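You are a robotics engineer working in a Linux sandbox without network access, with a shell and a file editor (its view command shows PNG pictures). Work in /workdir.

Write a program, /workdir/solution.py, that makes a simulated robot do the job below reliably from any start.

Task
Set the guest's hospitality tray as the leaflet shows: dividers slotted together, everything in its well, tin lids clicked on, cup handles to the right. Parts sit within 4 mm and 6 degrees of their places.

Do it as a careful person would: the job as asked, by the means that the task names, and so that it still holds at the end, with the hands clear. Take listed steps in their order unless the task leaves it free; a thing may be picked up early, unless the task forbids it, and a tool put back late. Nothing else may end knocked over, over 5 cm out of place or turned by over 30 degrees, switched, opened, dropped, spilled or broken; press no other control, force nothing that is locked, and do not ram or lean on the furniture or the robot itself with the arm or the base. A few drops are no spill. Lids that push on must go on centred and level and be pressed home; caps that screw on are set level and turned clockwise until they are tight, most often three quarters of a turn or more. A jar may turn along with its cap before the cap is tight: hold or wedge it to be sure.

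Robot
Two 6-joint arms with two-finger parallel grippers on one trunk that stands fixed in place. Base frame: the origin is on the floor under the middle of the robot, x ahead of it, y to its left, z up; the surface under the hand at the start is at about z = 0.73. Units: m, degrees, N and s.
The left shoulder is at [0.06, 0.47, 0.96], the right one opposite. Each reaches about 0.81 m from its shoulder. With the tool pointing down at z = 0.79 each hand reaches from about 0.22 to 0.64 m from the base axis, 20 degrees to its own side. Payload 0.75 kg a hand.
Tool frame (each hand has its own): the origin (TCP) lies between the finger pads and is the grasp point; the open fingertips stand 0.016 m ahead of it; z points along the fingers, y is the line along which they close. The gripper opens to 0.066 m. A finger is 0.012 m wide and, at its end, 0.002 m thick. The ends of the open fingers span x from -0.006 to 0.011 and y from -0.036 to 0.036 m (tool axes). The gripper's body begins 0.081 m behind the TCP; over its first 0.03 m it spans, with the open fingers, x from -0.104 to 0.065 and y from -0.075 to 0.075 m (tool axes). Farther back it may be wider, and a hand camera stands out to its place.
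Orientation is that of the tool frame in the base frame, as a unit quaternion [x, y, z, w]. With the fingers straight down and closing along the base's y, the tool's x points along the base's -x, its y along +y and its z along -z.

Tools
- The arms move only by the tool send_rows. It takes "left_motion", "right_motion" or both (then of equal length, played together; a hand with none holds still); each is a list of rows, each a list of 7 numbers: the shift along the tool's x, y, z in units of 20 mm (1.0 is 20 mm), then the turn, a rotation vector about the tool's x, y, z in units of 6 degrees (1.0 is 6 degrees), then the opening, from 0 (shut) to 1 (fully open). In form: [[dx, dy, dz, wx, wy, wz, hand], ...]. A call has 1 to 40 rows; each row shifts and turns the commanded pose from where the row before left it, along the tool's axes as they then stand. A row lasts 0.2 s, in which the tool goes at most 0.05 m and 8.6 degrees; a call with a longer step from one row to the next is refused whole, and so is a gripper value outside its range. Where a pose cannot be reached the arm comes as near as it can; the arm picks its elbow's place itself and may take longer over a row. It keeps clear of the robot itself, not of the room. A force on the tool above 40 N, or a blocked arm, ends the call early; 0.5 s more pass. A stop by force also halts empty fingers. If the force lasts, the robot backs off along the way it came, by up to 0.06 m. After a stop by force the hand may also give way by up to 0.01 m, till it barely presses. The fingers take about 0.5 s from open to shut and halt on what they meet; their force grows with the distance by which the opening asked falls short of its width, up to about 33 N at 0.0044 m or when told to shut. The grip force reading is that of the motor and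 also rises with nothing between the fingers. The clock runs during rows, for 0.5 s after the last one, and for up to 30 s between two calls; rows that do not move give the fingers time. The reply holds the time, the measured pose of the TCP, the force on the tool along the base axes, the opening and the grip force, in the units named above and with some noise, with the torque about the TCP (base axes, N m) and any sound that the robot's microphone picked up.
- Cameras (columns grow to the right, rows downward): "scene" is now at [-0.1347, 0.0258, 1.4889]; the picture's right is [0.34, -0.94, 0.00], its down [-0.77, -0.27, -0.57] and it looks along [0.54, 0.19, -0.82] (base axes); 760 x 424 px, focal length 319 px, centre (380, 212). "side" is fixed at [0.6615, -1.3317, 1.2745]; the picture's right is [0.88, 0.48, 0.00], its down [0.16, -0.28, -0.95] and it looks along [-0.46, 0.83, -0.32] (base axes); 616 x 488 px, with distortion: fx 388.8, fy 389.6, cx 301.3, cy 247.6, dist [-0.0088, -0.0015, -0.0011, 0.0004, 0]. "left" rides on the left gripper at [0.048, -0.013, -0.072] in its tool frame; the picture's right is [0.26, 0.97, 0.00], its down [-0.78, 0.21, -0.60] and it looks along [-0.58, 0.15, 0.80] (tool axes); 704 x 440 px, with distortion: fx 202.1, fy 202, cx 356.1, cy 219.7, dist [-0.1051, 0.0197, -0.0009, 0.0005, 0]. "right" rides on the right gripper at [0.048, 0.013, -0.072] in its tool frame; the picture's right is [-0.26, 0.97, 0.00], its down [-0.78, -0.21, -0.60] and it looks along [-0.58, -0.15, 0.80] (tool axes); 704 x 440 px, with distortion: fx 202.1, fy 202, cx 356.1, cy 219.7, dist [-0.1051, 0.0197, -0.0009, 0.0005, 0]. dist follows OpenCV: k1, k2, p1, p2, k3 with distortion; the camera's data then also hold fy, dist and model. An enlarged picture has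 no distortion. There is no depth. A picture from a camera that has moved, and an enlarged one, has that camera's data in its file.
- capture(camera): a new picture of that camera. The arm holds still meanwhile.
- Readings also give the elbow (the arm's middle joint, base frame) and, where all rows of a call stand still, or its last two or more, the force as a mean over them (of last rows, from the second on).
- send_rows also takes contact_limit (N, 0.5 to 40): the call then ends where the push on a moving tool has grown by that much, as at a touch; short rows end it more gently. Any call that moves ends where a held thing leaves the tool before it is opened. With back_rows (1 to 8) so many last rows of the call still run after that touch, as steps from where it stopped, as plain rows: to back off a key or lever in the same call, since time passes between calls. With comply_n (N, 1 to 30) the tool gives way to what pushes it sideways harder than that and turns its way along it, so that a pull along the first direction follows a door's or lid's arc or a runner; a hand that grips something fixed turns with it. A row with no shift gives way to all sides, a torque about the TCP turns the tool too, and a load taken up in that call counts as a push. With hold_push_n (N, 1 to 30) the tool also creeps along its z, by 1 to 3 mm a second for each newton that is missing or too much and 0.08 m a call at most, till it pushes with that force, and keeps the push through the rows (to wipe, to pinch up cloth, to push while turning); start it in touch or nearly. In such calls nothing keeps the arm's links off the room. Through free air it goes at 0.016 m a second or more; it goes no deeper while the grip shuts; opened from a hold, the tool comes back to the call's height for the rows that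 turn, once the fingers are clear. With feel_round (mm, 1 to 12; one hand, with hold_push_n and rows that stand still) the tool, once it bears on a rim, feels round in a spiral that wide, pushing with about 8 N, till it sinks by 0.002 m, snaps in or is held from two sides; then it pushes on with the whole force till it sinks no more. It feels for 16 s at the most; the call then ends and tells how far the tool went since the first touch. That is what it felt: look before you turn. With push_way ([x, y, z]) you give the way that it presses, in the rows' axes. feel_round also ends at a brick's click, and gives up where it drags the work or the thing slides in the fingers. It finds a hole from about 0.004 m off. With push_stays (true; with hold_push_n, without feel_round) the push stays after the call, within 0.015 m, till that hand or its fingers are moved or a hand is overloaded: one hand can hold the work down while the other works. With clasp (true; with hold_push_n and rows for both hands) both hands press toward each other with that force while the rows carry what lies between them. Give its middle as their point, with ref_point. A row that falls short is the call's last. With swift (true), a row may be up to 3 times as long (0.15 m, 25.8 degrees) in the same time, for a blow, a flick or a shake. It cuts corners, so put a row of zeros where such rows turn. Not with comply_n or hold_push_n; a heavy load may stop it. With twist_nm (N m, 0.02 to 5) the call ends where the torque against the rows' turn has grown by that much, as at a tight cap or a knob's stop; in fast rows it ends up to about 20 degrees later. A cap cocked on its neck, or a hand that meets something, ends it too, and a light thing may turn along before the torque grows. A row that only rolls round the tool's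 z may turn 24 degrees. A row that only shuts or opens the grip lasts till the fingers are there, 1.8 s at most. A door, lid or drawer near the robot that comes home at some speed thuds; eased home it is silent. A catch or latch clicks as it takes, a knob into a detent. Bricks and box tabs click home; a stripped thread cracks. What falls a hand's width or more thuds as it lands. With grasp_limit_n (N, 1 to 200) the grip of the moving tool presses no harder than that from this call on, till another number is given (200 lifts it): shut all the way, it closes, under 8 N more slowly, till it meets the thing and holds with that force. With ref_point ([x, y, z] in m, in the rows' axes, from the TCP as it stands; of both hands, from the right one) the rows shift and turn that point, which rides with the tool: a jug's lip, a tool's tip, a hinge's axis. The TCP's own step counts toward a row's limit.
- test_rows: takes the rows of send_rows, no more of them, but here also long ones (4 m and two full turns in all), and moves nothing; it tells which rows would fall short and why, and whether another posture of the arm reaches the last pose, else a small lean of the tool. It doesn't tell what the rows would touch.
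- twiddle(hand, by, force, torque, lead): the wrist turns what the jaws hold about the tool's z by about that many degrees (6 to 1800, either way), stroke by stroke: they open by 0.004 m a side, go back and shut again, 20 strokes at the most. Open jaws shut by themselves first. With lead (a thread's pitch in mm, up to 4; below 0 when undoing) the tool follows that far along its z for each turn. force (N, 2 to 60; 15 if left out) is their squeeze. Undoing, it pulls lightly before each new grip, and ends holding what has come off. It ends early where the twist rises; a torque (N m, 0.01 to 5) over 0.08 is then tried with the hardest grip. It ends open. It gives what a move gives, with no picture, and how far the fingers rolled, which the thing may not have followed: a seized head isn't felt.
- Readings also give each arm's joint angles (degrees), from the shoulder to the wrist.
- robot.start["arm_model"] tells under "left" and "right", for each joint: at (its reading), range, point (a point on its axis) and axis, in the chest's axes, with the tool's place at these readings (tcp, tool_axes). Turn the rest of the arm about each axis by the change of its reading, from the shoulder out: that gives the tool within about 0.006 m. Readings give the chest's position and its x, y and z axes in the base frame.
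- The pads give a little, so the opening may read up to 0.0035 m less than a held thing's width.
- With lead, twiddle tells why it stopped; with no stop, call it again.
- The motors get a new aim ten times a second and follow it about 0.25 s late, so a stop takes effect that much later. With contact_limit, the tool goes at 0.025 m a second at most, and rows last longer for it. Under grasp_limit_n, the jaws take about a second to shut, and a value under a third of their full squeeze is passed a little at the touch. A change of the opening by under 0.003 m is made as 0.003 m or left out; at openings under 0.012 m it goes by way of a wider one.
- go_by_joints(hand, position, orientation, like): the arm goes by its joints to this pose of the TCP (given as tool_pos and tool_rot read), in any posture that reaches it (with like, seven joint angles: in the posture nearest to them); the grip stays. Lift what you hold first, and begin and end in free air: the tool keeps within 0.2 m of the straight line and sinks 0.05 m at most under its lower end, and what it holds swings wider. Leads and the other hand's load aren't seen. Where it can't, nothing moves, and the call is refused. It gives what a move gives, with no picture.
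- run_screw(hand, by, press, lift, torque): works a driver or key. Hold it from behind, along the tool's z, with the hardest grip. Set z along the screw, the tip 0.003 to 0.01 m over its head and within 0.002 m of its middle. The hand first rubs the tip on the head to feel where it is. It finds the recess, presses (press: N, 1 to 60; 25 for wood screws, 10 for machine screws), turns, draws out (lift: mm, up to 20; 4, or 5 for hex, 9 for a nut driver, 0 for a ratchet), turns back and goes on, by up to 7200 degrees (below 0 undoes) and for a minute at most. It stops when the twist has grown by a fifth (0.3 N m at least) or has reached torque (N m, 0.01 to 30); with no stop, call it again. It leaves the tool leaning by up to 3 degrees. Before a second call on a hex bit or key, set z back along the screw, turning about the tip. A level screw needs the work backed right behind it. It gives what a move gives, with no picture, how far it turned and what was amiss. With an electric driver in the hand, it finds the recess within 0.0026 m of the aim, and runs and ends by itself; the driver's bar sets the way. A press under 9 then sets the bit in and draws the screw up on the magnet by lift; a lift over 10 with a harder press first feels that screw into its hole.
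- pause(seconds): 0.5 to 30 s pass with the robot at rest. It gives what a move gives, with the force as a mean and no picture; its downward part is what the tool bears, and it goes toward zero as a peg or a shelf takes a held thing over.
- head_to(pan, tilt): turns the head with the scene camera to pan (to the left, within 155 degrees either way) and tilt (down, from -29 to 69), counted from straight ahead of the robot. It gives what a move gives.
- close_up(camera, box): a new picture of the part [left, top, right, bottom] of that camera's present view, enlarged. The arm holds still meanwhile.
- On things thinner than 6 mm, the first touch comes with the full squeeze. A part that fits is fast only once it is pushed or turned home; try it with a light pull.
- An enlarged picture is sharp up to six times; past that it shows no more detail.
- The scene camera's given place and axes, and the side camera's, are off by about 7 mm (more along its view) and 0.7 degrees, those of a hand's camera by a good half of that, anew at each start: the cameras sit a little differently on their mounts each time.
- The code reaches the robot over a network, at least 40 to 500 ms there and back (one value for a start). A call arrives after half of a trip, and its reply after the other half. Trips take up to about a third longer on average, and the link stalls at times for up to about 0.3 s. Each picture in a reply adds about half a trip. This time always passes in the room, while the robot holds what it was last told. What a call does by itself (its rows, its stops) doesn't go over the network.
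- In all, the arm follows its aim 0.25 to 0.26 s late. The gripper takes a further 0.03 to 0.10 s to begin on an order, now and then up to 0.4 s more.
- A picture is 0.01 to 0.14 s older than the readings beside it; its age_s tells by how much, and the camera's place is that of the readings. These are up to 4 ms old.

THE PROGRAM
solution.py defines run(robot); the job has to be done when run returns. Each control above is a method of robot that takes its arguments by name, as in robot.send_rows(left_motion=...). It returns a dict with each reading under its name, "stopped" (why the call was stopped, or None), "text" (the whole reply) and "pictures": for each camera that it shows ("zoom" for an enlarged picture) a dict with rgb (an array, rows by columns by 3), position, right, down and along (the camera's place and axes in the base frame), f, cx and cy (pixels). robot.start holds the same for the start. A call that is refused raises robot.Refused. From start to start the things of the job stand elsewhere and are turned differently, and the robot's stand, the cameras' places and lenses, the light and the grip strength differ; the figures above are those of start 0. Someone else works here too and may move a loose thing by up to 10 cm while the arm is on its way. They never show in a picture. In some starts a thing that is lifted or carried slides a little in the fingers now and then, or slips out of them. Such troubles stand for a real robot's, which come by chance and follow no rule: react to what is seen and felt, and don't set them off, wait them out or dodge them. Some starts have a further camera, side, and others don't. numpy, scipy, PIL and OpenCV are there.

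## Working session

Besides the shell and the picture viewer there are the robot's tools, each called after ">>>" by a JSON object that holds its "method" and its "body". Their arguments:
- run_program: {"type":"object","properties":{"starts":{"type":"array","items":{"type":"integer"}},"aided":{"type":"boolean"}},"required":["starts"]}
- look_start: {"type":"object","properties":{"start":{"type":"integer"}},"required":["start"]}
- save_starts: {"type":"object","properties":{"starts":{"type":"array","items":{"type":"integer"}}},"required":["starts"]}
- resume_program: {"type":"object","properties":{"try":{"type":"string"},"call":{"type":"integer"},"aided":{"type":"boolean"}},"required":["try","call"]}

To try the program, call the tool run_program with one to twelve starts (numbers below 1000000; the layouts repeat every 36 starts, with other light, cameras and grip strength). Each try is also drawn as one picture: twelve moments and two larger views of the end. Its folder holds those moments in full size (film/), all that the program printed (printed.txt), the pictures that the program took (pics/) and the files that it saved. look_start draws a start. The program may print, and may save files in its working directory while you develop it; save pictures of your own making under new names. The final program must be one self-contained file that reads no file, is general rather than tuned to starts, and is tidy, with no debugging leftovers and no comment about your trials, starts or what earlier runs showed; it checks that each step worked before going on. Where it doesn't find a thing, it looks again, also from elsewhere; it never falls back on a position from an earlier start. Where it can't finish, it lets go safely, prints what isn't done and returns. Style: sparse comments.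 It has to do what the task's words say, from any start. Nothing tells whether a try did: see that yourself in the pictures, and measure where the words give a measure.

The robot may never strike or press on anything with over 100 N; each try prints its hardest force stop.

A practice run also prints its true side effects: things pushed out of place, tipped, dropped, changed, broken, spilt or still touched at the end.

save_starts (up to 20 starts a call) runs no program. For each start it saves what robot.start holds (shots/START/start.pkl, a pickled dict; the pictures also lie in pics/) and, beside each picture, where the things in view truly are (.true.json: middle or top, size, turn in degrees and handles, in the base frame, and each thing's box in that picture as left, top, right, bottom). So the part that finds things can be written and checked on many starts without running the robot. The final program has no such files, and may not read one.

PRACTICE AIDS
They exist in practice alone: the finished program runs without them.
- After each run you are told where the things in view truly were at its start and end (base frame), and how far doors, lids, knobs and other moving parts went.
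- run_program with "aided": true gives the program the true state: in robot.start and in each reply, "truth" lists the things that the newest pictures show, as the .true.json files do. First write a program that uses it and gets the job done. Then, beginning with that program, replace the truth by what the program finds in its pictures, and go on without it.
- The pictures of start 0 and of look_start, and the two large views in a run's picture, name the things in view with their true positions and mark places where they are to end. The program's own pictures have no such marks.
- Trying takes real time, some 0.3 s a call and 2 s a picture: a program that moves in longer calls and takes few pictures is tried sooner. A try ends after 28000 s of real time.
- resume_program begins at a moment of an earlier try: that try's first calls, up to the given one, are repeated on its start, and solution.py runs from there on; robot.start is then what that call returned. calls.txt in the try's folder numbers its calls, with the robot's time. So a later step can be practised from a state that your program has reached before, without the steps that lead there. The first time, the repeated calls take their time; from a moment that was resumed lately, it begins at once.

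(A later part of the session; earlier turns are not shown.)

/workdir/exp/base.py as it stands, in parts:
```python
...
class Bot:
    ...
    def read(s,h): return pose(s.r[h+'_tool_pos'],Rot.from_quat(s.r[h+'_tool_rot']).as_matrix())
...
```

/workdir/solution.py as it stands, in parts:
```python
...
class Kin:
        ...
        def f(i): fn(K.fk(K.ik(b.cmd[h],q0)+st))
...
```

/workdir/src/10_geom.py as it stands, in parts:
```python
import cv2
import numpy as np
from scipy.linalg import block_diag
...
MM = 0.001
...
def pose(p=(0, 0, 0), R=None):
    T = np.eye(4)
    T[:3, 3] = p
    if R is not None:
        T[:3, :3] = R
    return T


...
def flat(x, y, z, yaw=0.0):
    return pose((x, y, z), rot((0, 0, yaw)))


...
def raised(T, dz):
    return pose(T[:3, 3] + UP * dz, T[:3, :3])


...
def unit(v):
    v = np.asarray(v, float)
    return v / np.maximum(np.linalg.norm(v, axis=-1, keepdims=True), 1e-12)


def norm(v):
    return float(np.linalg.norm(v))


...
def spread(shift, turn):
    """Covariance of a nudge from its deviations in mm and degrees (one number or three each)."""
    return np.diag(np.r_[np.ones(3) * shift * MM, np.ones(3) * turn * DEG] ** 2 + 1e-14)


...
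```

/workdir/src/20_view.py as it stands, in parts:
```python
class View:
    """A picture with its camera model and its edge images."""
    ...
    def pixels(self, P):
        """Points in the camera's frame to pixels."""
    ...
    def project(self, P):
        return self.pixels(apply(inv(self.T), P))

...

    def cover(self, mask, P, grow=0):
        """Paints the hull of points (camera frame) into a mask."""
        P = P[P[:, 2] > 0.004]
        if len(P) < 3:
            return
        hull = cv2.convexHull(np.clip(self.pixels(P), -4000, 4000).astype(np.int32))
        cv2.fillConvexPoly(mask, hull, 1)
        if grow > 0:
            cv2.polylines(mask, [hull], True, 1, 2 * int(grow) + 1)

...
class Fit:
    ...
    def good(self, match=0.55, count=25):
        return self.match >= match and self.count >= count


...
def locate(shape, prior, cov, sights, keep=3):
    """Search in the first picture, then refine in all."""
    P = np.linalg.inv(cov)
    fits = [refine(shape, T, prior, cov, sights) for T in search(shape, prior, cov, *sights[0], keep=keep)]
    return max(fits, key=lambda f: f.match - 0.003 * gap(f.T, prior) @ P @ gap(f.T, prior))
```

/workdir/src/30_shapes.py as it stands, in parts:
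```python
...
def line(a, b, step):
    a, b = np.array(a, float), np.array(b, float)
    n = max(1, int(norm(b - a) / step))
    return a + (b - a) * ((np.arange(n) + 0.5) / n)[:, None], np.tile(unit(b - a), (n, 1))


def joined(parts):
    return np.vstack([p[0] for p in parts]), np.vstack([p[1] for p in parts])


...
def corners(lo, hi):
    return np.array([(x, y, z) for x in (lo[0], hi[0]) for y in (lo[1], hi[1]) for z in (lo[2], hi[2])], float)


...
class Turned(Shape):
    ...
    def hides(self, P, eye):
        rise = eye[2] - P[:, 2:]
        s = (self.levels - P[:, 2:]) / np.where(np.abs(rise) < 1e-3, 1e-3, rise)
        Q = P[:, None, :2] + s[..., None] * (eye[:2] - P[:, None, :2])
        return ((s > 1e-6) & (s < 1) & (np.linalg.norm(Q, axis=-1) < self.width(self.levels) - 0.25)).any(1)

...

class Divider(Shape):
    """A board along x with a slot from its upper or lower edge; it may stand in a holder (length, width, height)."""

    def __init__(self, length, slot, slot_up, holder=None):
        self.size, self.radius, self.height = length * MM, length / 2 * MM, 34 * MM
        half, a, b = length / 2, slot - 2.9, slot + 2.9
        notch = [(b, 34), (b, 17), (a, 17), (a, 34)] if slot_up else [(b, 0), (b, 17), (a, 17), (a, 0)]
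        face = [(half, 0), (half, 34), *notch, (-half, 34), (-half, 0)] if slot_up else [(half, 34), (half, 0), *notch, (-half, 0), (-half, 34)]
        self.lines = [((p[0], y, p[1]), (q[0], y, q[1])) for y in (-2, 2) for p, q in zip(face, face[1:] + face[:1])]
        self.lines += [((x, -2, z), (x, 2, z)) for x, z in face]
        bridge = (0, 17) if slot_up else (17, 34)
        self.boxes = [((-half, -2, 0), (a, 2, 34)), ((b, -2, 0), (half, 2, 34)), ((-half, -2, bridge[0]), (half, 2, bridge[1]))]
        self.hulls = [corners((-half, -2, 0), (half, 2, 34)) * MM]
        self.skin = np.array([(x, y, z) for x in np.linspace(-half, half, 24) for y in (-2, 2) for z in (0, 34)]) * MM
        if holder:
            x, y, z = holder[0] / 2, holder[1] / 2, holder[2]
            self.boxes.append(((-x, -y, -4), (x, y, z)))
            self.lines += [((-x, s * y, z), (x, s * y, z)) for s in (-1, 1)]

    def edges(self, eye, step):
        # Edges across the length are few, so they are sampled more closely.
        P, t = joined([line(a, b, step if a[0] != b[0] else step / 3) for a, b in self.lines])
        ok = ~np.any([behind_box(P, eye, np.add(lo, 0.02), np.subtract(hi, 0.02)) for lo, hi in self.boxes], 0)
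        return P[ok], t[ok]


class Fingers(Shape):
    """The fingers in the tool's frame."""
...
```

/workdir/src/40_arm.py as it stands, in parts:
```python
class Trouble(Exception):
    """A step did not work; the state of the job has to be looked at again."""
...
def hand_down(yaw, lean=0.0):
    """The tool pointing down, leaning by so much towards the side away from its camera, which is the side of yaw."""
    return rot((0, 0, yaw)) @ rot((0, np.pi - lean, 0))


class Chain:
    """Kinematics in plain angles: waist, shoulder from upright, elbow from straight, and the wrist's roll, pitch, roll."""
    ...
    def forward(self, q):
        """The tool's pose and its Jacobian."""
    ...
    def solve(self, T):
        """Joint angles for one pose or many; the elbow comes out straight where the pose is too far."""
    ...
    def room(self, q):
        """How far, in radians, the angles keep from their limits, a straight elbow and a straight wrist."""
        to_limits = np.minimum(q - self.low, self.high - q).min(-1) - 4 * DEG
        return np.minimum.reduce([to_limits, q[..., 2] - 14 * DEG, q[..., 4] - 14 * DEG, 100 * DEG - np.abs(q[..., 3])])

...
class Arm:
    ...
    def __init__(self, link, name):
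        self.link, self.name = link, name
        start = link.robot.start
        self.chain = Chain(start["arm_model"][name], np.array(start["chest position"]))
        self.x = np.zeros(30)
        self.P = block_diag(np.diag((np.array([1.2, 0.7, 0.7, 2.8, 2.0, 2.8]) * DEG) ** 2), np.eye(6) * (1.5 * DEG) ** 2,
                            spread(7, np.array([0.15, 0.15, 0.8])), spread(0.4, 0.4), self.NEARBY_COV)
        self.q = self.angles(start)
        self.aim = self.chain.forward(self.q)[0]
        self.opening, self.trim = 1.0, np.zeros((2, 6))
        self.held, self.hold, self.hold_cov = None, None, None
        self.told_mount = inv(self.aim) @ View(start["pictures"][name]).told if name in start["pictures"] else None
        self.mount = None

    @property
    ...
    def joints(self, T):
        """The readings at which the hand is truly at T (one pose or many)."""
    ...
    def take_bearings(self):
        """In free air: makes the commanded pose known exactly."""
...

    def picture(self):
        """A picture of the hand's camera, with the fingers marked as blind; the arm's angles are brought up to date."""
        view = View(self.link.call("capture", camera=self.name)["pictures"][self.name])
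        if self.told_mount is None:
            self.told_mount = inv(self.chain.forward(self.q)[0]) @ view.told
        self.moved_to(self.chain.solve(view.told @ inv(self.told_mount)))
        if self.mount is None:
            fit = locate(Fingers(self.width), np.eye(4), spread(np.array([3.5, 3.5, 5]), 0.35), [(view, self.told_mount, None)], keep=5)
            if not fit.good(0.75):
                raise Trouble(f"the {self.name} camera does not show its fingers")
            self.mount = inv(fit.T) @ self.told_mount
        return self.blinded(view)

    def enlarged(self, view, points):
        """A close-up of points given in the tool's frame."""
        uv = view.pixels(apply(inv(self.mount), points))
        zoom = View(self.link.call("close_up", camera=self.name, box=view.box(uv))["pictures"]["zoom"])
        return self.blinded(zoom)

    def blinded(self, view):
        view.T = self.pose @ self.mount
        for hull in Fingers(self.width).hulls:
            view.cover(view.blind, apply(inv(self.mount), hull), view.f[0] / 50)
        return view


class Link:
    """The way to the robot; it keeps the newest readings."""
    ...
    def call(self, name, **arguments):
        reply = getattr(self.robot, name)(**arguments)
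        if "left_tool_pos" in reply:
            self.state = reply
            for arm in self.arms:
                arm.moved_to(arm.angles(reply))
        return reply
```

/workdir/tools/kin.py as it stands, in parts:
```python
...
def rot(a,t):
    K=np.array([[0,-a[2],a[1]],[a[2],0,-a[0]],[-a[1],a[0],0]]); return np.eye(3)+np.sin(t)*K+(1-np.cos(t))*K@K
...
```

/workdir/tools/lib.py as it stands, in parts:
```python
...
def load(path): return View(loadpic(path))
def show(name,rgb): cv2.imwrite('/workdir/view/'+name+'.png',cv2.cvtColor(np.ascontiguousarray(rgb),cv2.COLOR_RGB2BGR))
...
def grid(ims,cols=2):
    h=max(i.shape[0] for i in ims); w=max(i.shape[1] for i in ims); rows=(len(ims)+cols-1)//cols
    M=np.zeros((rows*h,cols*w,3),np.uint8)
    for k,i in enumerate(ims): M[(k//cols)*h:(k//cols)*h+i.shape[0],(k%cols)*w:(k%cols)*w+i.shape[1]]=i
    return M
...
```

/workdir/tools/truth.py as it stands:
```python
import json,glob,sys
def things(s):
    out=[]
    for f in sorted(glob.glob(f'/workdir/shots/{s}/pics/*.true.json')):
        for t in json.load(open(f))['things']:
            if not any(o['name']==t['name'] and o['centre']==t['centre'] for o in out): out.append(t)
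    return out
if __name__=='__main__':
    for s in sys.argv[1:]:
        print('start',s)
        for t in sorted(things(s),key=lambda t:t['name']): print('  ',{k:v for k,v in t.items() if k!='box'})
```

View /workdir/view/a.png

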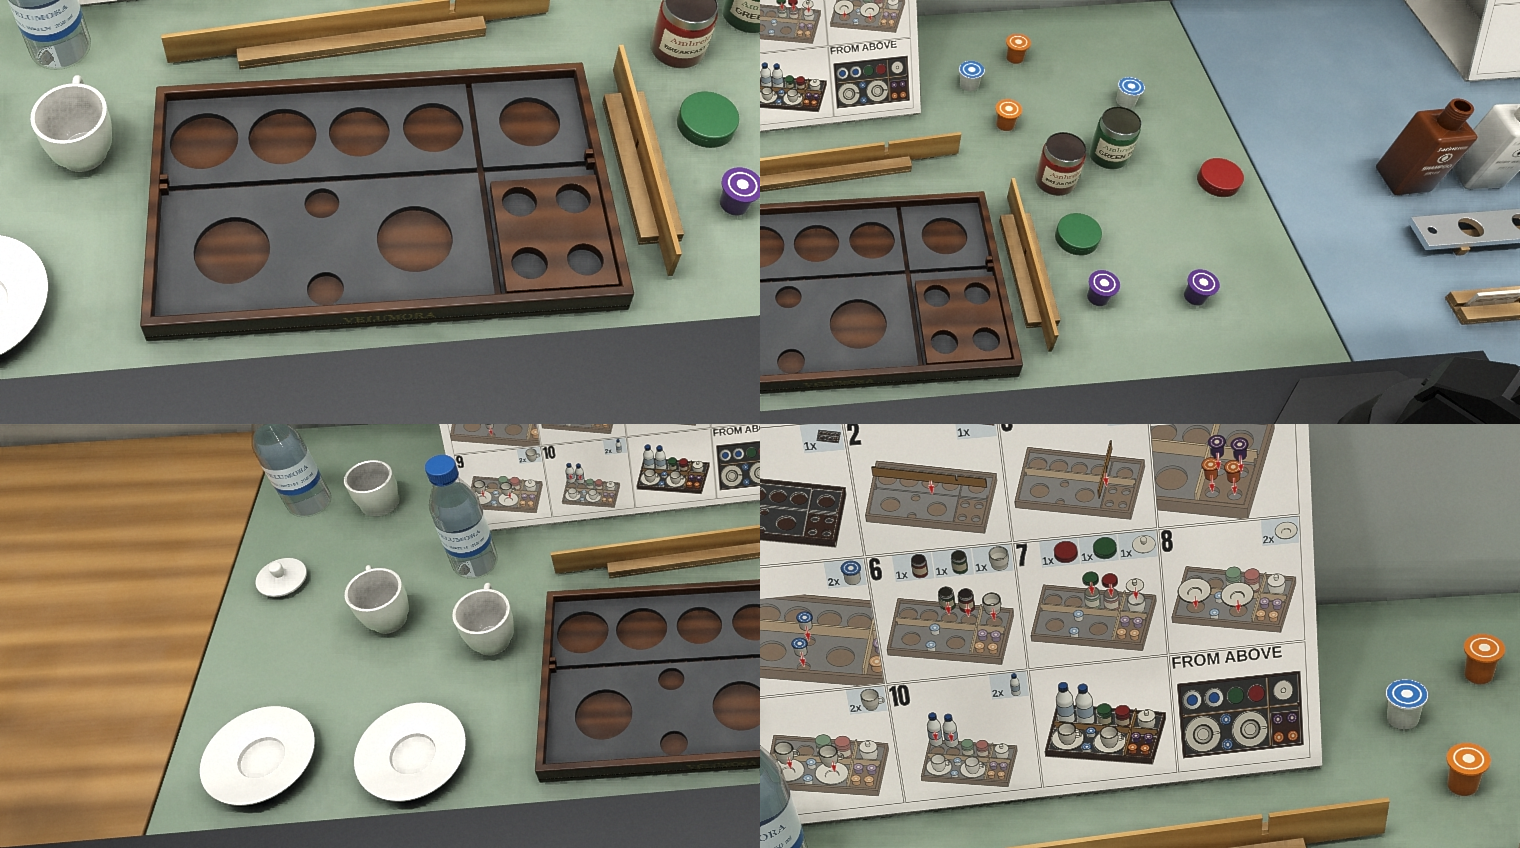

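```bash
cd /workdir; cat > exp/divreach.py <<'E'
exec(open('tools/lib.py').read())
exec(open('tools/truth.py').read().split("if __name__")[0])
for s in range(36):
    st=pickle.load(open(f'shots/{s}/start.pkl','rb'))
    th={t['name']:t for t in things(s)}
    if 'long divider' not in th or 'hospitality tray' not in th: print(s,'missing'); continue
    d=th['long divider']; tr=th['hospitality tray']
    D=flat(*d['centre'][:2],0.734,d['yaw']*DEG); Tr=flat(*tr['centre'][:2],0.73,tr['yaw']*DEG)
    G=Tr@flat(0,0.0143,0.00755)
    out=[]
    for name in('left','right'):
        ch=Chain(st['arm_model'][name],np.array(st['chest position']))
        def room(T):
            q=ch.solve(T); return np.minimum(np.minimum(q-ch.low,ch.high-q).min(-1)-1.5*DEG,q[...,2]-14*DEG)
        best=None
        for tilt in (0,3,6,9,12,16,20,25,30):
          for off in (0,40,80,120,160):
            for lean in (0,10,20,30,40):
              for sg in(-1,1):
               for st_ in (-1,1):
                R=hand_down(0 if sg>0 else np.pi,lean*DEG)
                g=pose((-sg*off*MM,0,0.030),R); gt=pose((-sg*off*MM,0,0.030),rot((st_*tilt*DEG,0,0))@R)
                if best is None and room(D@gt)>0 and room(raised(D@gt,0.04))>0: best=(tilt,off,lean,'place',round(room(G@g)/DEG))
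        out.append((name,best))
    print(s,d['centre'][:2],d['yaw'],tr['centre'][:2],tr['yaw'],out)
E
python exp/divreach.py
```

```text
0 [0.549, 0.072] -90.0 [0.397, 0.123] -88.0 [('left', (0, 0, 20, 'place', 31)), ('right', (0, 120, 30, 'place', 18))]
1 [0.571, -0.002] -83.0 [0.412, 0.018] -91.0 [('left', (0, 40, 40, 'place', 24)), ('right', (0, 160, 20, 'place', 31))]
2 [0.578, 0.011] -89.0 [0.385, 0.016] 95.0 [('left', (0, 80, 30, 'place', -14)), ('right', (0, 120, 30, 'place', -14))]
3 [0.64, 0.07] -89.0 [0.482, 0.066] -88.0 [('left', (3, 160, 20, 'place', 29)), ('right', (25, 160, 30, 'place', 17))]
4 [0.594, -0.087] -92.0 [0.418, -0.076] -89.0 [('left', (12, 160, 30, 'place', 27)), ('right', (0, 40, 30, 'place', 28))]
5 [0.583, 0.025] -90.0 [0.436, 0.009] -89.0 [('left', (0, 80, 30, 'place', 25)), ('right', (0, 120, 40, 'place', 25))]
6 [0.577, -0.017] -97.0 [0.401, -0.045] -90.0 [('left', (3, 160, 30, 'place', 30)), ('right', (0, 40, 30, 'place', 28))]
7 [0.628, -0.011] -96.0 [0.462, -0.035] -93.0 [('left', (20, 160, 10, 'place', 19)), ('right', (0, 120, 40, 'place', 27))]
8 [0.594, 0.017] -91.0 [0.424, 0.014] -86.0 [('left', (0, 120, 30, 'place', 31)), ('right', (0, 120, 40, 'place', 25))]
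9 [0.523, -0.04] -85.0 [0.352, -0.043] -91.0 [('left', (0, 40, 30, 'place', 24)), ('right', (0, 0, 20, 'place', 28))]
10 [0.628, 0.041] -81.0 [0.445, 0.077] -88.0 [('left', (0, 80, 40, 'place', 28)), ('right', (30, 160, 10, 'place', 17))]
11 [0.564, -0.006] -101.0 [0.386, 0.066] -91.0 [('left', (3, 160, 20, 'place', 39)), ('right', (0, 40, 30, 'place', 18))]
12 [0.584, -0.01] -90.0 [0.413, 0.025] -90.0 [('left', (0, 120, 30, 'place', 31)), ('right', (0, 80, 40, 'place', 24))]
13 [0.535, 0.005] -79.0 [0.361, 0.018] -91.0 [('left', (0, 0, 30, 'place', 25)), ('right', (0, 80, 30, 'place', 30))]
14 [0.593, 0.179] -88.0 [0.43, 0.118] -92.0 [('left', (0, 0, 10, 'place', 24)), ('right', None)]
15 [0.58, 0.037] -88.0 [0.413, 0.025] -90.0 [('left', (0, 40, 40, 'place', 25)), ('right', (0, 160, 30, 'place', 31))]
16 [0.546, -0.111] -91.0 [0.34, -0.089] -90.0 [('left', (0, 160, 30, 'place', 33)), ('right', (0, 0, 10, 'place', 31))]
17 [0.572, -0.017] -93.0 [0.4, -0.036] -94.0 [('left', (0, 120, 30, 'place', 26)), ('right', (0, 40, 40, 'place', 28))]
18 [0.643, 0.059] -86.0 [0.458, 0.067] -88.0 [('left', (0, 160, 30, 'place', 32)), ('right', (30, 160, 20, 'place', 19))]
19 [0.553, 0.089] -77.0 [0.375, 0.078] -89.0 [('left', (0, 0, 20, 'place', 29)), ('right', (16, 160, 20, 'place', 29))]
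20 [0.63, 0.021] -96.0 [0.457, -0.038] -87.0 [('left', (16, 160, 10, 'place', 23)), ('right', (0, 160, 40, 'place', 26))]
21 [0.536, 0.0] -85.0 [0.374, -0.029] -92.0 [('left', (0, 0, 40, 'place', 19)), ('right', (0, 40, 30, 'place', 30))]
22 [0.588, 0.037] -89.0 [0.415, 0.026] -92.0 [('left', (0, 80, 30, 'place', 27)), ('right', (0, 160, 30, 'place', 31))]
23 [0.639, -0.027] -91.0 [0.473, -0.025] -93.0 [('left', (16, 160, 30, 'place', 21)), ('right', (6, 160, 30, 'place', 28))]
24 [0.545, 0.023] -87.0 [0.363, 0.005] -91.0 [('left', (0, 0, 40, 'place', 24)), ('right', (0, 80, 30, 'place', 31))]
25 [0.583, -0.075] -90.0 [0.429, -0.087] -93.0 [('left', (0, 160, 40, 'place', 22)), ('right', (0, 40, 30, 'place', 29))]
26 [0.572, 0.091] -89.0 [0.41, 0.019] -91.0 [('left', (0, 0, 30, 'place', 20)), ('right', (3, 160, 30, 'place', 32))]
27 [0.593, -0.022] -89.0 [0.427, 0.014] -87.0 [('left', (0, 120, 40, 'place', 29)), ('right', (0, 120, 30, 'place', 25))]
28 [0.59, 0.004] -96.0 [0.402, 0.011] -92.0 [('left', (3, 160, 20, 'place', 33)), ('right', (0, 80, 30, 'place', 27))]
29 [0.559, 0.063] -93.0 [0.391, 0.117] -90.0 [('left', (0, 0, 30, 'place', 32)), ('right', (0, 120, 30, 'place', 21))]
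30 [0.594, -0.12] -88.0 [0.433, -0.089] -88.0 [('left', (12, 160, 40, 'place', 24)), ('right', (0, 0, 40, 'place', 24))]
31 [0.59, 0.044] -90.0 [0.415, -0.078] -91.0 [('left', (0, 80, 30, 'place', 17)), ('right', (0, 160, 30, 'place', 36))]
32 [0.617, 0.03] -92.0 [0.468, 0.009] -89.0 [('left', (3, 160, 30, 'place', 27)), ('right', (3, 160, 30, 'place', 25))]
33 [0.558, 0.125] -90.0 [0.414, 0.069] -90.0 [('left', (0, 0, 10, 'place', 21)), ('right', (3, 160, 40, 'place', 27))]
34 [0.633, 0.075] -90.0 [0.463, 0.075] -90.0 [('left', (0, 160, 30, 'place', 30)), ('right', (20, 160, 30, 'place', 21))]
35 [0.625, 0.02] -88.0 [0.458, 0.02] -93.0 [('left', (0, 160, 30, 'place', 26)), ('right', (12, 160, 30, 'place', 27))]
```

>>> {"method": "save_starts", "body": {"starts": [36,41]}}

```text
shots/36: start.pkl, pics/000_scene.true.json, pics/000_right.true.json, pics/000_left.true.json, pics/000_side.true.json
shots/41: start.pkl, pics/000_scene.true.json, pics/000_right.true.json, pics/000_left.true.json, pics/000_side.true.json
```

```bash
cd /workdir; python tools/truth.py 36 41 | grep -E "start|tray|divider|bowl"; cat exp/reach.py | head -40; python - <<'E'
import json
print(json.load(open('/workdir/shots/36/pics/000_scene.true.json')).keys())
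print({k:v for k,v in json.load(open('/workdir/shots/36/pics/000_scene.true.json')).items() if k!='things'})
E
```

```text
start 36
   {'name': 'hospitality tray', 'centre': [0.397, 0.124, 0.743], 'size': [0.36, 0.22, 0.026], 'yaw': -88.0, 'tilt': 0, 'foot_top_z': [0.73, 0.756]}
   {'name': 'long divider', 'centre': [0.549, 0.072, 0.751], 'size': [0.342, 0.004, 0.034], 'yaw': -90.0, 'tilt': 0, 'foot_top_z': [0.734, 0.768]}
   {'name': 'short divider', 'centre': [0.374, -0.099, 0.751], 'size': [0.202, 0.004, 0.034], 'yaw': 2.0, 'tilt': 0, 'foot_top_z': [0.734, 0.768]}
   {'name': 'sugar bowl', 'centre': [0.752, 0.483, 0.753], 'size': [0.056, 0.055, 0.046], 'yaw': -11.0, 'tilt': 0, 'foot_top_z': [0.73, 0.776]}
   {'name': 'sugar bowl lid', 'centre': [0.467, 0.485, 0.744], 'size': [0.056, 0.056, 0.028], 'yaw': -96.0, 'tilt': 0, 'foot_top_z': [0.73, 0.758]}
start 41
   {'name': 'hospitality tray', 'centre': [0.436, 0.009, 0.743], 'size': [0.36, 0.22, 0.026], 'yaw': -89.0, 'tilt': 0, 'foot_top_z': [0.73, 0.756]}
   {'name': 'long divider', 'centre': [0.583, 0.025, 0.751], 'size': [0.342, 0.004, 0.034], 'yaw': -90.0, 'tilt': 0, 'foot_top_z': [0.734, 0.768]}
   {'name': 'short divider', 'centre': [0.402, -0.214, 0.751], 'size': [0.202, 0.004, 0.034], 'yaw': -1.0, 'tilt': 0, 'foot_top_z': [0.734, 0.768]}
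   {'name': 'sugar bowl', 'centre': [0.634, 0.444, 0.753], 'size': [0.056, 0.055, 0.046], 'yaw': 84.0, 'tilt': 0, 'foot_top_z': [0.73, 0.776]}
   {'name': 'sugar bowl lid', 'centre': [0.545, 0.469, 0.744], 'size': [0.056, 0.056, 0.028], 'yaw': 177.0, 'tilt': 0, 'foot_top_z': [0.73, 0.758]}
import sys; sys.path.insert(0,'tools')
from lib import *
from truth import things
S={'L':np.array([0.06,0.47]),'R':np.array([0.06,-0.47])}
for s in range(36):
    th=things(s); tr=[t for t in th if t['name']=='hospitality tray'][0]; TT=flat(*tr['centre'][:2],0.73,np.radians(tr['yaw']))
    d=lambda p,h: norm(np.array(p[:2])-S[h])
    w=lambda x,y,h: d(apply(TT,[x*MM,y*MM,0]),h)
    g=lambda n,h: max([d(t['centre'],h) for t in th if n in t['name']]+[0])
    ld=[t for t in th if t['name']=='long divider']
    print('%2d tray %.2f %5.2f %4d'%(s,*tr['centre'][:2],tr['yaw']),'| long',[(t['centre'][:2],t['yaw']) for t in ld],'short %.2f caps %.2f>%.2f milk %.2f>%.2f tin %.2f>%.2f | bowl %.2f lid %.2f>%.2f sauc %.2f>%.2f cup %.2f bot>%.2f'%(g('short','R'),g('capsule','R'),w(107,-24,'R'),g('milk','R'),w(-46,-8,'R'),g('tea tin','R'),w(-13,59,'R'),max([d(t['centre'],'L') for t in th if t['name']=='sugar bowl']+[0]),g('bowl lid','L'),w(128,59,'L'),g('saucer','L'),w(24,-45,'L'),g('cup','L'),w(-76,59,'L')))
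dict_keys(['time_s', 'things'])
{'time_s': 0.0}
```

```bash
cd /workdir; python - <<'E'
exec(open('tools/lib.py').read())
exec(open('tools/truth.py').read().split("if __name__")[0])
import collections
S=collections.Counter(); F=[]
for s in list(range(37))+[41]:
    st=pickle.load(open(f'shots/{s}/start.pkl','rb'))
    S[tuple((k,v['rgb'].shape[:2]) for k,v in sorted(st['pictures'].items()))]+=1
    p=st['pictures']; F.append((p['scene']['f'],p['left']['f'],p['right']['f'],*p['scene']['position'],*st['left_tool_pos'],*st['right_tool_pos']))
for k,v in S.items(): print(k,v)
F=np.array(F); print(F.min(0)); print(F.max(0))
P=np.array([t['centre'][:2] for s in range(36) for t in things(s)]); print(P.min(0),P.max(0))
names=collections.Counter(t['name'] for s in range(36) for t in things(s)); print(names)
print(sorted((t['yaw'] for s in range(36) for t in things(s) if 'cup' in t['name'])))
E
```

```text
(('left', (440, 704)), ('right', (440, 704)), ('scene', (424, 760)), ('side', (488, 616))) 38
[256.8    202.1    202.1     -0.1409  -0.0259   1.4815   0.2728   0.0011   0.9644   0.277   -0.3579   0.9424]
[350.9    202.1    202.1     -0.117    0.029    1.5091   0.4456   0.3261   1.0714   0.4703  -0.0255   1.069 ]
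[ 0.237 -0.566] [0.759 0.641]
Counter({'strong coffee capsule': 72, 'mild coffee capsule': 72, 'milk portion': 72, 'saucer': 72, 'hospitality tray': 36, 'long divider': 36, 'short divider': 36, 'green tea tin': 36, 'breakfast tea tin': 36, 'sugar bowl': 36, 'sugar bowl lid': 36, 'coffee cup': 36})
[-108.0, -12.0, -12.0, -4.0, -4.0, -2.0, -1.0, 0.0, 0.0, 1.0, 2.0, 4.0, 4.0, 4.0, 4.0, 4.0, 5.0, 7.0, 7.0, 7.0, 7.0, 9.0, 9.0, 10.0, 10.0, 10.0, 10.0, 10.0, 10.0, 10.0, 10.0, 11.0, 12.0, 13.0, 13.0, 14.0]
```

```bash
cd /workdir; mkdir -p dev; cat > tools/build.sh <<'E'
#!/bin/bash
# build.sh [dev file]: joins src/*.py (and a dev file) into solution.py
cd /workdir; cat src/*.py $1 > solution.py; python -m py_compile solution.py && wc -l solution.py
E
chmod +x tools/build.sh
python - <<'E'
import re
s=open('src/40_arm.py').read()
old=s[s.index("    def picture(self):"):s.index("    def enlarged(self")]
new='''    def picture(self):
        """A picture of the hand's camera, with the fingers marked as blind. The first ones show where the camera sits."""
        view = View(self.link.call("capture", camera=self.name)["pictures"][self.name])
        if self.mount is None:
            told = inv(self.chain.forward(self.q)[0]) @ view.told
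            fit = locate(Fingers(self.width), np.eye(4), spread(np.array([3.5, 3.5, 5]), 0.35), [(view, told, None)], keep=5)
            if not fit.good(0.7):
                raise Trouble(f"the {self.name} camera does not show its fingers")
            self.mount = inv(fit.T) @ told
        return self.blinded(view)

'''
s=s.replace(old,new)
s=s.replace('''        self.told_mount = inv(self.aim) @ View(start["pictures"][name]).told if name in start["pictures"] else None
        self.mount = None
''','''        self.mount, self.adrift = None, True
''')
s=s.replace('''.min(-1) - 4 * DEG''','''.min(-1) - 1.5 * DEG''')
s+='''
    def panorama(self, points, f=1280):
        """Close-ups of the scene camera, joined into one sharp picture that shows these points."""
        whole = self.call("capture", camera="scene")["pictures"]["scene"]
        view = View(whole)
        size, k = np.array([view.w, view.h]), f / view.f[0]
        tile = np.rint(size / k).astype(int)
        uv = view.project(points)
        count = np.ceil(np.ptp(uv, axis=0) / (tile - 2) - 0.1).clip(1, size // tile).astype(int)
        span = count * (tile - 2) + 2
        corner = np.clip((uv.min(0) + uv.max(0) - span) / 2, 0, size - span).astype(int)
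        centre = (view.c + 0.5 - corner) * k
        rgb = np.zeros((int(span[1] * k), int(span[0] * k), 3), np.uint8)
        for at in np.ndindex(*count):
            low = corner + np.array(at) * (tile - 2)
            part = View(self.call("close_up", camera="scene", box=[*low.tolist(), *(low + tile).tolist()])["pictures"]["zoom"])
            M = np.c_[np.diag(f / part.f), centre - 0.5 - part.c * f / part.f]
            shown = cv2.warpAffine(np.ones((part.h, part.w), np.uint8), M, rgb.shape[1::-1], flags=cv2.INTER_NEAREST) > 0
            rgb[shown] = cv2.warpAffine(part.rgb, M, rgb.shape[1::-1], flags=cv2.INTER_CUBIC, borderMode=cv2.BORDER_REPLICATE)[shown]
        return View(dict(whole, rgb=rgb, f=f, fy=f, cx=centre[0], cy=centre[1], dist=None))
'''
open('src/40_arm.py','w').write(s)
E
cat > dev/collect.py <<'E'


import pickle
def run(robot):
    link = Link(robot)
    for arm, s in zip(link.arms, (1, -1)):
        arm.take_bearings()
        q1 = arm.joints(pose((0.25, 0.68 * s, 1.05), hand_down(0)))
        arm.run(np.linspace(arm.q, q1, 20)[1:])
    link.call("head_to", pan=0, tilt=52)
    v = link.panorama(corners((0.2, -0.66, 0.73), (0.82, 0.72, 0.87)))
    pickle.dump(dict(rgb=v.rgb, f=v.f[0], cx=v.c[0] + .5, cy=v.c[1] + .5, position=v.told[:3, 3], right=v.told[:3, 0], down=v.told[:3, 1], along=v.told[:3, 2]), open('pano.pkl', 'wb'))
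E
tools/build.sh dev/collect.py
```

```text
817 solution.py
```

>>> {"method": "run_program", "body": {"starts": [0,3,7,23]}}

```text
start 0: the program ran to its end; ended at 16 s after 14 calls; force stops 0; side effects: none; picture: runs/011_start0/film.png
truly, at the start (base frame, m): hospitality tray middle [0.397, 0.123, 0.743], turned -88.0 degrees; long divider middle [0.549, 0.072, 0.751], turned -90.0 degrees; short divider middle [0.374, -0.099, 0.751], turned 2.0 degrees; strong coffee capsule middle [0.376, -0.175, 0.744], turned -10.0 degrees; strong coffee capsule middle [0.597, -0.127, 0.744], turned 77.0 degrees; mild coffee capsule middle [0.393, -0.325, 0.744], turned 140.0 degrees; mild coffee capsule middle [0.3, -0.175, 0.744], turned -131.0 degrees; milk portion middle [0.296, -0.261, 0.743], turned 46.0 degrees; milk portion middle [0.671, -0.296, 0.743], turned -144.0 degrees; green tea tin middle [0.481, -0.345, 0.76], turned 2.0 degrees; breakfast tea tin middle [0.522, -0.18, 0.76], turned -91.0 degrees; sugar bowl middle [0.752, 0.483, 0.753], turned -11.0 degrees; sugar bowl lid middle [0.467, 0.484, 0.744], turned -96.0 degrees; saucer middle [0.361, 0.416, 0.74], turned -95.0 degrees; coffee cup middle [0.546, 0.368, 0.758], turned 7.0 degrees; saucer middle [0.342, 0.577, 0.74], turned 46.0 degrees
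truly, at the end (base frame, m): hospitality tray middle [0.397, 0.123, 0.743], turned -88.0 degrees; long divider middle [0.549, 0.072, 0.751], turned -90.0 degrees; short divider middle [0.374, -0.099, 0.751], turned 2.0 degrees; strong coffee capsule middle [0.376, -0.175, 0.744], turned -10.0 degrees; strong coffee capsule middle [0.597, -0.127, 0.744], turned 77.0 degrees; mild coffee capsule middle [0.393, -0.325, 0.744], turned 140.0 degrees; mild coffee capsule middle [0.3, -0.175, 0.744], turned -131.0 degrees; milk portion middle [0.296, -0.261, 0.743], turned 46.0 degrees; milk portion middle [0.671, -0.296, 0.743], turned -144.0 degrees; green tea tin middle [0.481, -0.345, 0.76], turned 2.0 degrees; breakfast tea tin middle [0.522, -0.18, 0.76], turned -91.0 degrees; sugar bowl middle [0.752, 0.483, 0.753], turned -11.0 degrees; sugar bowl lid middle [0.467, 0.484, 0.744], turned -96.0 degrees; saucer middle [0.361, 0.416, 0.74], turned -95.0 degrees; coffee cup middle [0.546, 0.368, 0.758], turned 7.0 degrees; saucer middle [0.342, 0.577, 0.74], turned 46.0 degrees

start 3: the program ran to its end; ended at 17 s after 14 calls; force stops 0; side effects: none; picture: runs/011_start3/film.png
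truly, at the start (base frame, m): hospitality tray middle [0.482, 0.066, 0.743], turned -88.0 degrees; long divider middle [0.64, 0.07, 0.751], turned -89.0 degrees; short divider middle [0.447, -0.153, 0.751], turned 2.0 degrees; strong coffee capsule middle [0.328, -0.075, 0.744], turned -155.0 degrees; strong coffee capsule middle [0.592, -0.406, 0.744], turned -34.0 degrees; mild coffee capsule middle [0.36, -0.24, 0.744], turned 51.0 degrees; mild coffee capsule middle [0.463, -0.223, 0.744], turned 94.0 degrees; milk portion middle [0.659, -0.382, 0.743], turned -153.0 degrees; milk portion middle [0.337, -0.354, 0.743], turned 0.0 degrees; green tea tin middle [0.655, -0.298, 0.76], turned -114.0 degrees; breakfast tea tin middle [0.63, -0.168, 0.76], turned -104.0 degrees; sugar bowl middle [0.726, 0.49, 0.753], turned -117.0 degrees; sugar bowl lid middle [0.605, 0.499, 0.744], turned -160.0 degrees; saucer middle [0.408, 0.369, 0.74], turned -94.0 degrees; coffee cup middle [0.524, 0.299, 0.758], turned 7.0 degrees; saucer middle [0.431, 0.534, 0.74], turned 107.0 degrees
truly, at the end (base frame, m): hospitality tray middle [0.482, 0.066, 0.743], turned -88.0 degrees; long divider middle [0.64, 0.07, 0.751], turned -89.0 degrees; short divider middle [0.447, -0.153, 0.751], turned 2.0 degrees; strong coffee capsule middle [0.328, -0.075, 0.744], turned -155.0 degrees; strong coffee capsule middle [0.592, -0.406, 0.744], turned -34.0 degrees; mild coffee capsule middle [0.36, -0.24, 0.744], turned 51.0 degrees; mild coffee capsule middle [0.463, -0.223, 0.744], turned 94.0 degrees; milk portion middle [0.659, -0.382, 0.743], turned -153.0 degrees; milk portion middle [0.337, -0.354, 0.743], turned 0.0 degrees; green tea tin middle [0.655, -0.298, 0.76],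 turned -114.0 degrees; breakfast tea tin middle [0.63, -0.168, 0.76], turned -104.0 degrees; sugar bowl middle [0.726, 0.49, 0.753], turned -117.0 degrees; sugar bowl lid middle [0.605, 0.499, 0.744], turned -160.0 degrees; saucer middle [0.408, 0.369, 0.74], turned -94.0 degrees; coffee cup middle [0.524, 0.299, 0.758], turned 7.0 degrees; saucer middle [0.431, 0.534, 0.74], turned 107.0 degrees

start 7: the program ran to its end; ended at 19 s after 14 calls; force stops 0; side effects: none; picture: runs/011_start7/film.png
truly, at the start (base frame, m): hospitality tray middle [0.462, -0.035, 0.743], turned -93.0 degrees; long divider middle [0.628, -0.011, 0.751], turned -96.0 degrees; short divider middle [0.463, -0.257, 0.751], turned 0.0 degrees; strong coffee capsule middle [0.385, -0.34, 0.744], turned 127.0 degrees; strong coffee capsule middle [0.406, -0.473, 0.744], turned 53.0 degrees; mild coffee capsule middle [0.442, -0.407, 0.744], turned 171.0 degrees; mild coffee capsule middle [0.676, -0.336, 0.744], turned -15.0 degrees; milk portion middle [0.666, -0.266, 0.743], turned -178.0 degrees; milk portion middle [0.328, -0.418, 0.743], turned 25.0 degrees; green tea tin middle [0.678, -0.45, 0.76], turned 41.0 degrees; breakfast tea tin middle [0.6, -0.357, 0.76], turned -62.0 degrees; sugar bowl middle [0.718, 0.282, 0.753], turned -2.0 degrees; sugar bowl lid middle [0.611, 0.394, 0.744], turned -92.0 degrees; saucer middle [0.391, 0.395, 0.74], turned 175.0 degrees; coffee cup middle [0.544, 0.211, 0.758], turned 9.0 degrees; saucer middle [0.759, 0.424, 0.74], turned -118.0 degrees
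truly, at the end (base frame, m): hospitality tray middle [0.462, -0.035, 0.743], turned -93.0 degrees; long divider middle [0.628, -0.011, 0.751], turned -96.0 degrees; short divider middle [0.463, -0.257, 0.751], turned 0.0 degrees; strong coffee capsule middle [0.385, -0.34, 0.744], turned 127.0 degrees; strong coffee capsule middle [0.406, -0.473, 0.744], turned 53.0 degrees; mild coffee capsule middle [0.442, -0.407, 0.744], turned 171.0 degrees; mild coffee capsule middle [0.676, -0.336, 0.744], turned -15.0 degrees; milk portion middle [0.666, -0.266, 0.743], turned -178.0 degrees; milk portion middle [0.328, -0.418, 0.743], turned 25.0 degrees; green tea tin middle [0.678, -0.45, 0.76], turned 41.0 degrees; breakfast tea tin middle [0.6, -0.357, 0.76], turned -62.0 degrees; sugar bowl middle [0.718, 0.282, 0.753], turned -2.0 degrees; sugar bowl lid middle [0.611, 0.394, 0.744], turned -92.0 degrees; saucer middle [0.391, 0.395, 0.74], turned 175.0 degrees; coffee cup middle [0.544, 0.211, 0.758], turned 9.0 degrees; saucer middle [0.759, 0.424, 0.74], turned -118.0 degrees

start 23: the program ran to its end; ended at 14 s after 14 calls; force stops 0; side effects: none; picture: runs/011_start23/film.png
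truly, at the start (base frame, m): hospitality tray middle [0.473, -0.025, 0.743], turned -93.0 degrees; long divider middle [0.639, -0.027, 0.751], turned -91.0 degrees; short divider middle [0.463, -0.257, 0.751], turned 0.0 degrees; strong coffee capsule middle [0.323, -0.422, 0.744], turned -9.0 degrees; strong coffee capsule middle [0.388, -0.446, 0.744], turned 3.0 degrees; mild coffee capsule middle [0.68, -0.331, 0.744], turned 147.0 degrees; mild coffee capsule middle [0.417, -0.508, 0.744], turned -19.0 degrees; milk portion middle [0.487, -0.495, 0.743], turned -82.0 degrees; milk portion middle [0.385, -0.382, 0.743], turned -91.0 degrees; green tea tin middle [0.635, -0.443, 0.76], turned 152.0 degrees; breakfast tea tin middle [0.578, -0.338, 0.76], turned 61.0 degrees; sugar bowl middle [0.725, 0.364, 0.753], turned -178.0 degrees; sugar bowl lid middle [0.516, 0.447, 0.744], turned 49.0 degrees; saucer middle [0.389, 0.243, 0.74], turned -89.0 degrees; coffee cup middle [0.549, 0.209, 0.758], turned 4.0 degrees; saucer middle [0.389, 0.428, 0.74], turned -103.0 degrees
truly, at the end (base frame, m): hospitality tray middle [0.473, -0.025, 0.743], turned -93.0 degrees; long divider middle [0.639, -0.027, 0.751], turned -91.0 degrees; short divider middle [0.463, -0.257, 0.751], turned 0.0 degrees; strong coffee capsule middle [0.323, -0.422, 0.744], turned -9.0 degrees; strong coffee capsule middle [0.388, -0.446, 0.744], turned 3.0 degrees; mild coffee capsule middle [0.68, -0.331, 0.744], turned 147.0 degrees; mild coffee capsule middle [0.417, -0.508, 0.744], turned -19.0 degrees; milk portion middle [0.487, -0.495, 0.743], turned -82.0 degrees; milk portion middle [0.385, -0.382, 0.743], turned -91.0 degrees; green tea tin middle [0.635, -0.443,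 0.76], turned 152.0 degrees; breakfast tea tin middle [0.578, -0.338, 0.76], turned 61.0 degrees; sugar bowl middle [0.725, 0.364, 0.753], turned -178.0 degrees; sugar bowl lid middle [0.516, 0.447, 0.744], turned 49.0 degrees; saucer middle [0.389, 0.243, 0.74], turned -89.0 degrees; coffee cup middle [0.549, 0.209, 0.758], turned 4.0 degrees; saucer middle [0.389, 0.428, 0.74], turned -103.0 degrees
```

```bash
cd /workdir; cat >> tools/lib.py <<'E'
def pano(s):
    return View(pickle.load(open(sorted(glob.glob(f'/workdir/runs/*_start{s}/pano.pkl'))[-1],'rb')))
E
python - <<'E'
exec(open('tools/lib.py').read())
ims=[pano(s).rgb for s in (0,3,7,23)]
print([i.shape for i in ims])
show('a',grid([cv2.resize(i,None,fx=0.4,fy=0.4,interpolation=cv2.INTER_AREA) for i in ims],2))
E
```

```text
[(842, 3008, 3), (838, 3021, 3), (837, 3016, 3), (838, 3006, 3)]
```

View /workdir/view/a.png

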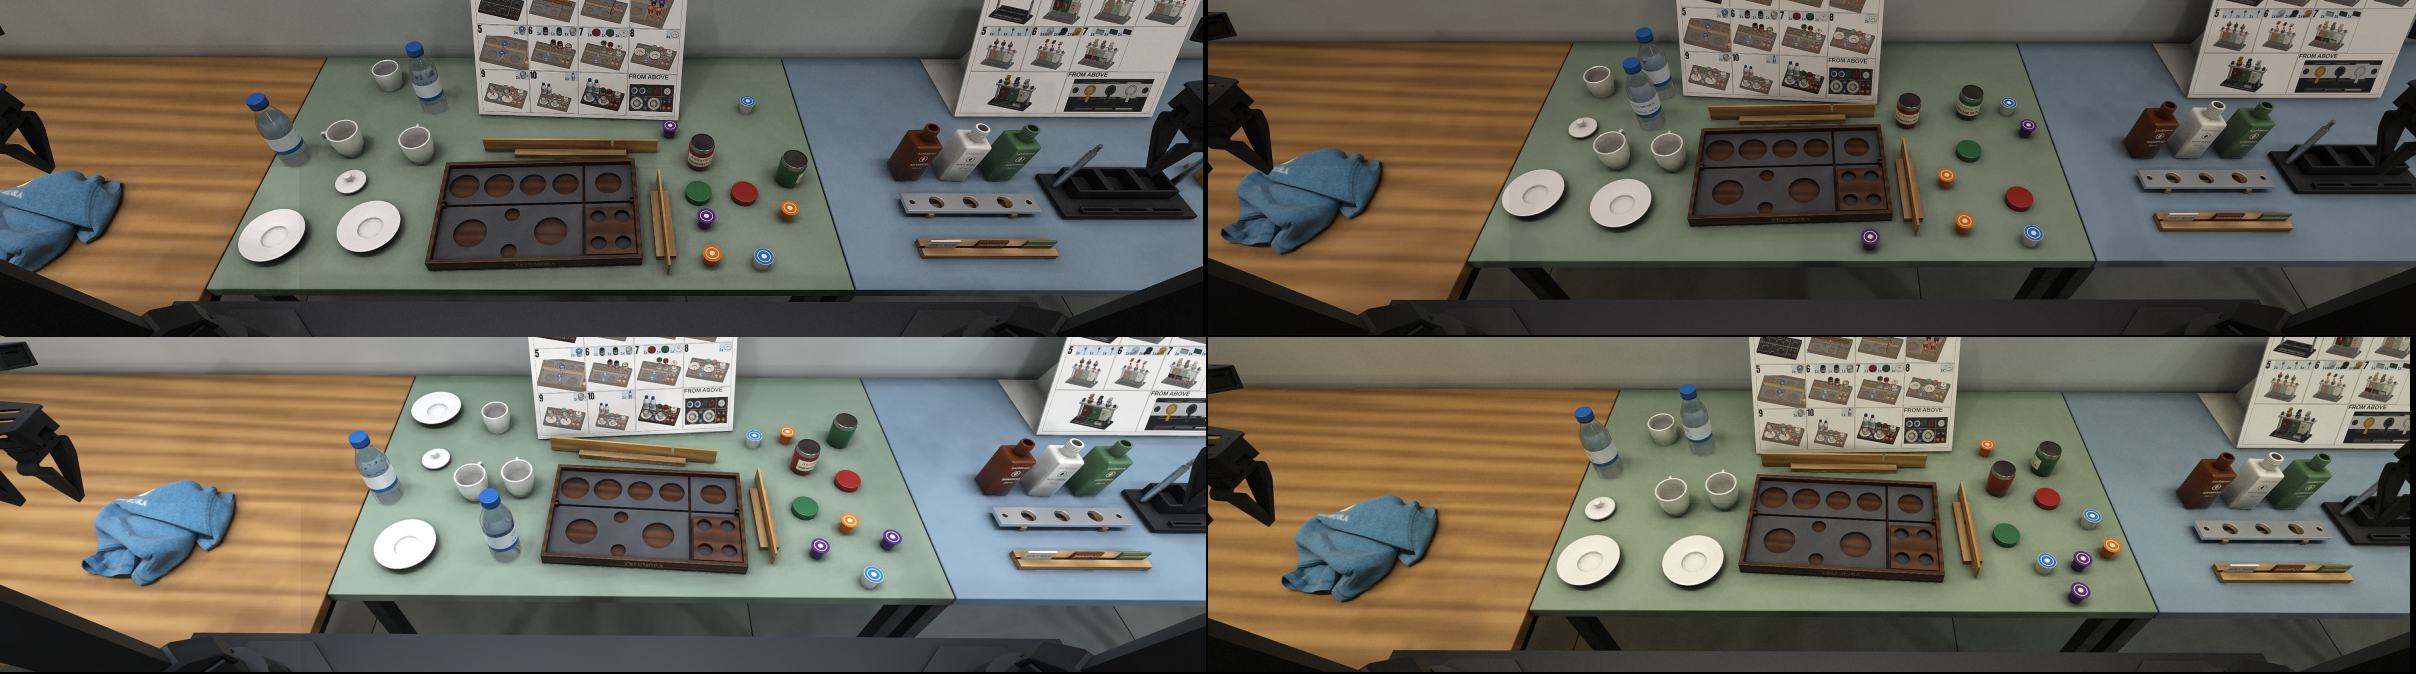

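```bash
cd /workdir; python - <<'E'
s=open('src/20_view.py').read()
s=s.replace('''    def cover(self, mask, P, grow=0):''','''    def part(self, P, margin):
        """The part of the picture around points given in the camera's frame."""
        uv = self.pixels(P)
        lo = np.clip(uv.min(0) - margin, 0, (self.w - 24, self.h - 24)).astype(int)
        hi = np.clip(uv.max(0) + margin, lo + 24, (self.w, self.h)).astype(int)
        part = copy.copy(self)
        part.rgb, part.blind = (np.ascontiguousarray(a[lo[1]:hi[1], lo[0]:hi[0]]) for a in (self.rgb, self.blind))
        part.c, (part.w, part.h), part.grad, part.maps = self.c - lo, hi - lo, None, {}
        return part

    def cover(self, mask, P, grow=0):''')
open('src/20_view.py','w').write(s)
s=open('src/10_geom.py').read()
s=s.replace("import cv2\n","import copy\n\nimport cv2\n",1)
open('src/10_geom.py','w').write(s)
s=open('src/30_shapes.py').read()
s=s.replace('''class Divider(Shape):''','''class Cup(Turned):
    """A round thing with a handle, a bent rod on the side of x."""

    HANDLE = np.array([(29, 0, 46), (42, 0, 47), (46.5, 0, 42), (45.5, 0, 28), (41, 0, 22), (27, 0, 18)], float)
    ROD = 3.2

    def __init__(self, *arguments):
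        super().__init__(*arguments)
        rod = np.vstack([self.HANDLE + self.ROD * d for d in np.vstack([np.eye(3), -np.eye(3)])]) * MM
        self.hulls, self.skin = [self.skin, rod], np.vstack([self.skin, rod])

    def handle(self, eye, step):
        P, t = joined([line(a, b, step / 1.5) for a, b in zip(self.HANDLE, self.HANDLE[1:])])
        side = unit(np.cross(t, eye - P)) * self.ROD
        E, t = np.vstack([P + side, P - side]), np.vstack([t, t])
        sight = unit(eye - E)
        apart = np.linalg.norm(np.cross(P[None] - E[:, None], sight[:, None]), axis=-1).min(1)
        ok = ~self.hides(E, eye) & (apart > 0.85 * self.ROD)
        return E[ok], t[ok]

    def edges(self, eye, step):
        return joined([super().edges(eye, step), self.handle(eye, step)])


class Divider(Shape):''')
open('src/30_shapes.py','w').write(s)
E
cat > /tmp/leaf.py <<'E'
exec(open('tools/lib.py').read())
ims=[]
for s in (7,23):
    v=load(f'shots/{s}/pics/000_side.png'); ims.append(cv2.resize(v.rgb[90:330,150:560],None,fx=2,fy=2,interpolation=cv2.INTER_CUBIC))
show('a',grid(ims,2))
E
python /tmp/leaf.py
```

```text
(no output)
```

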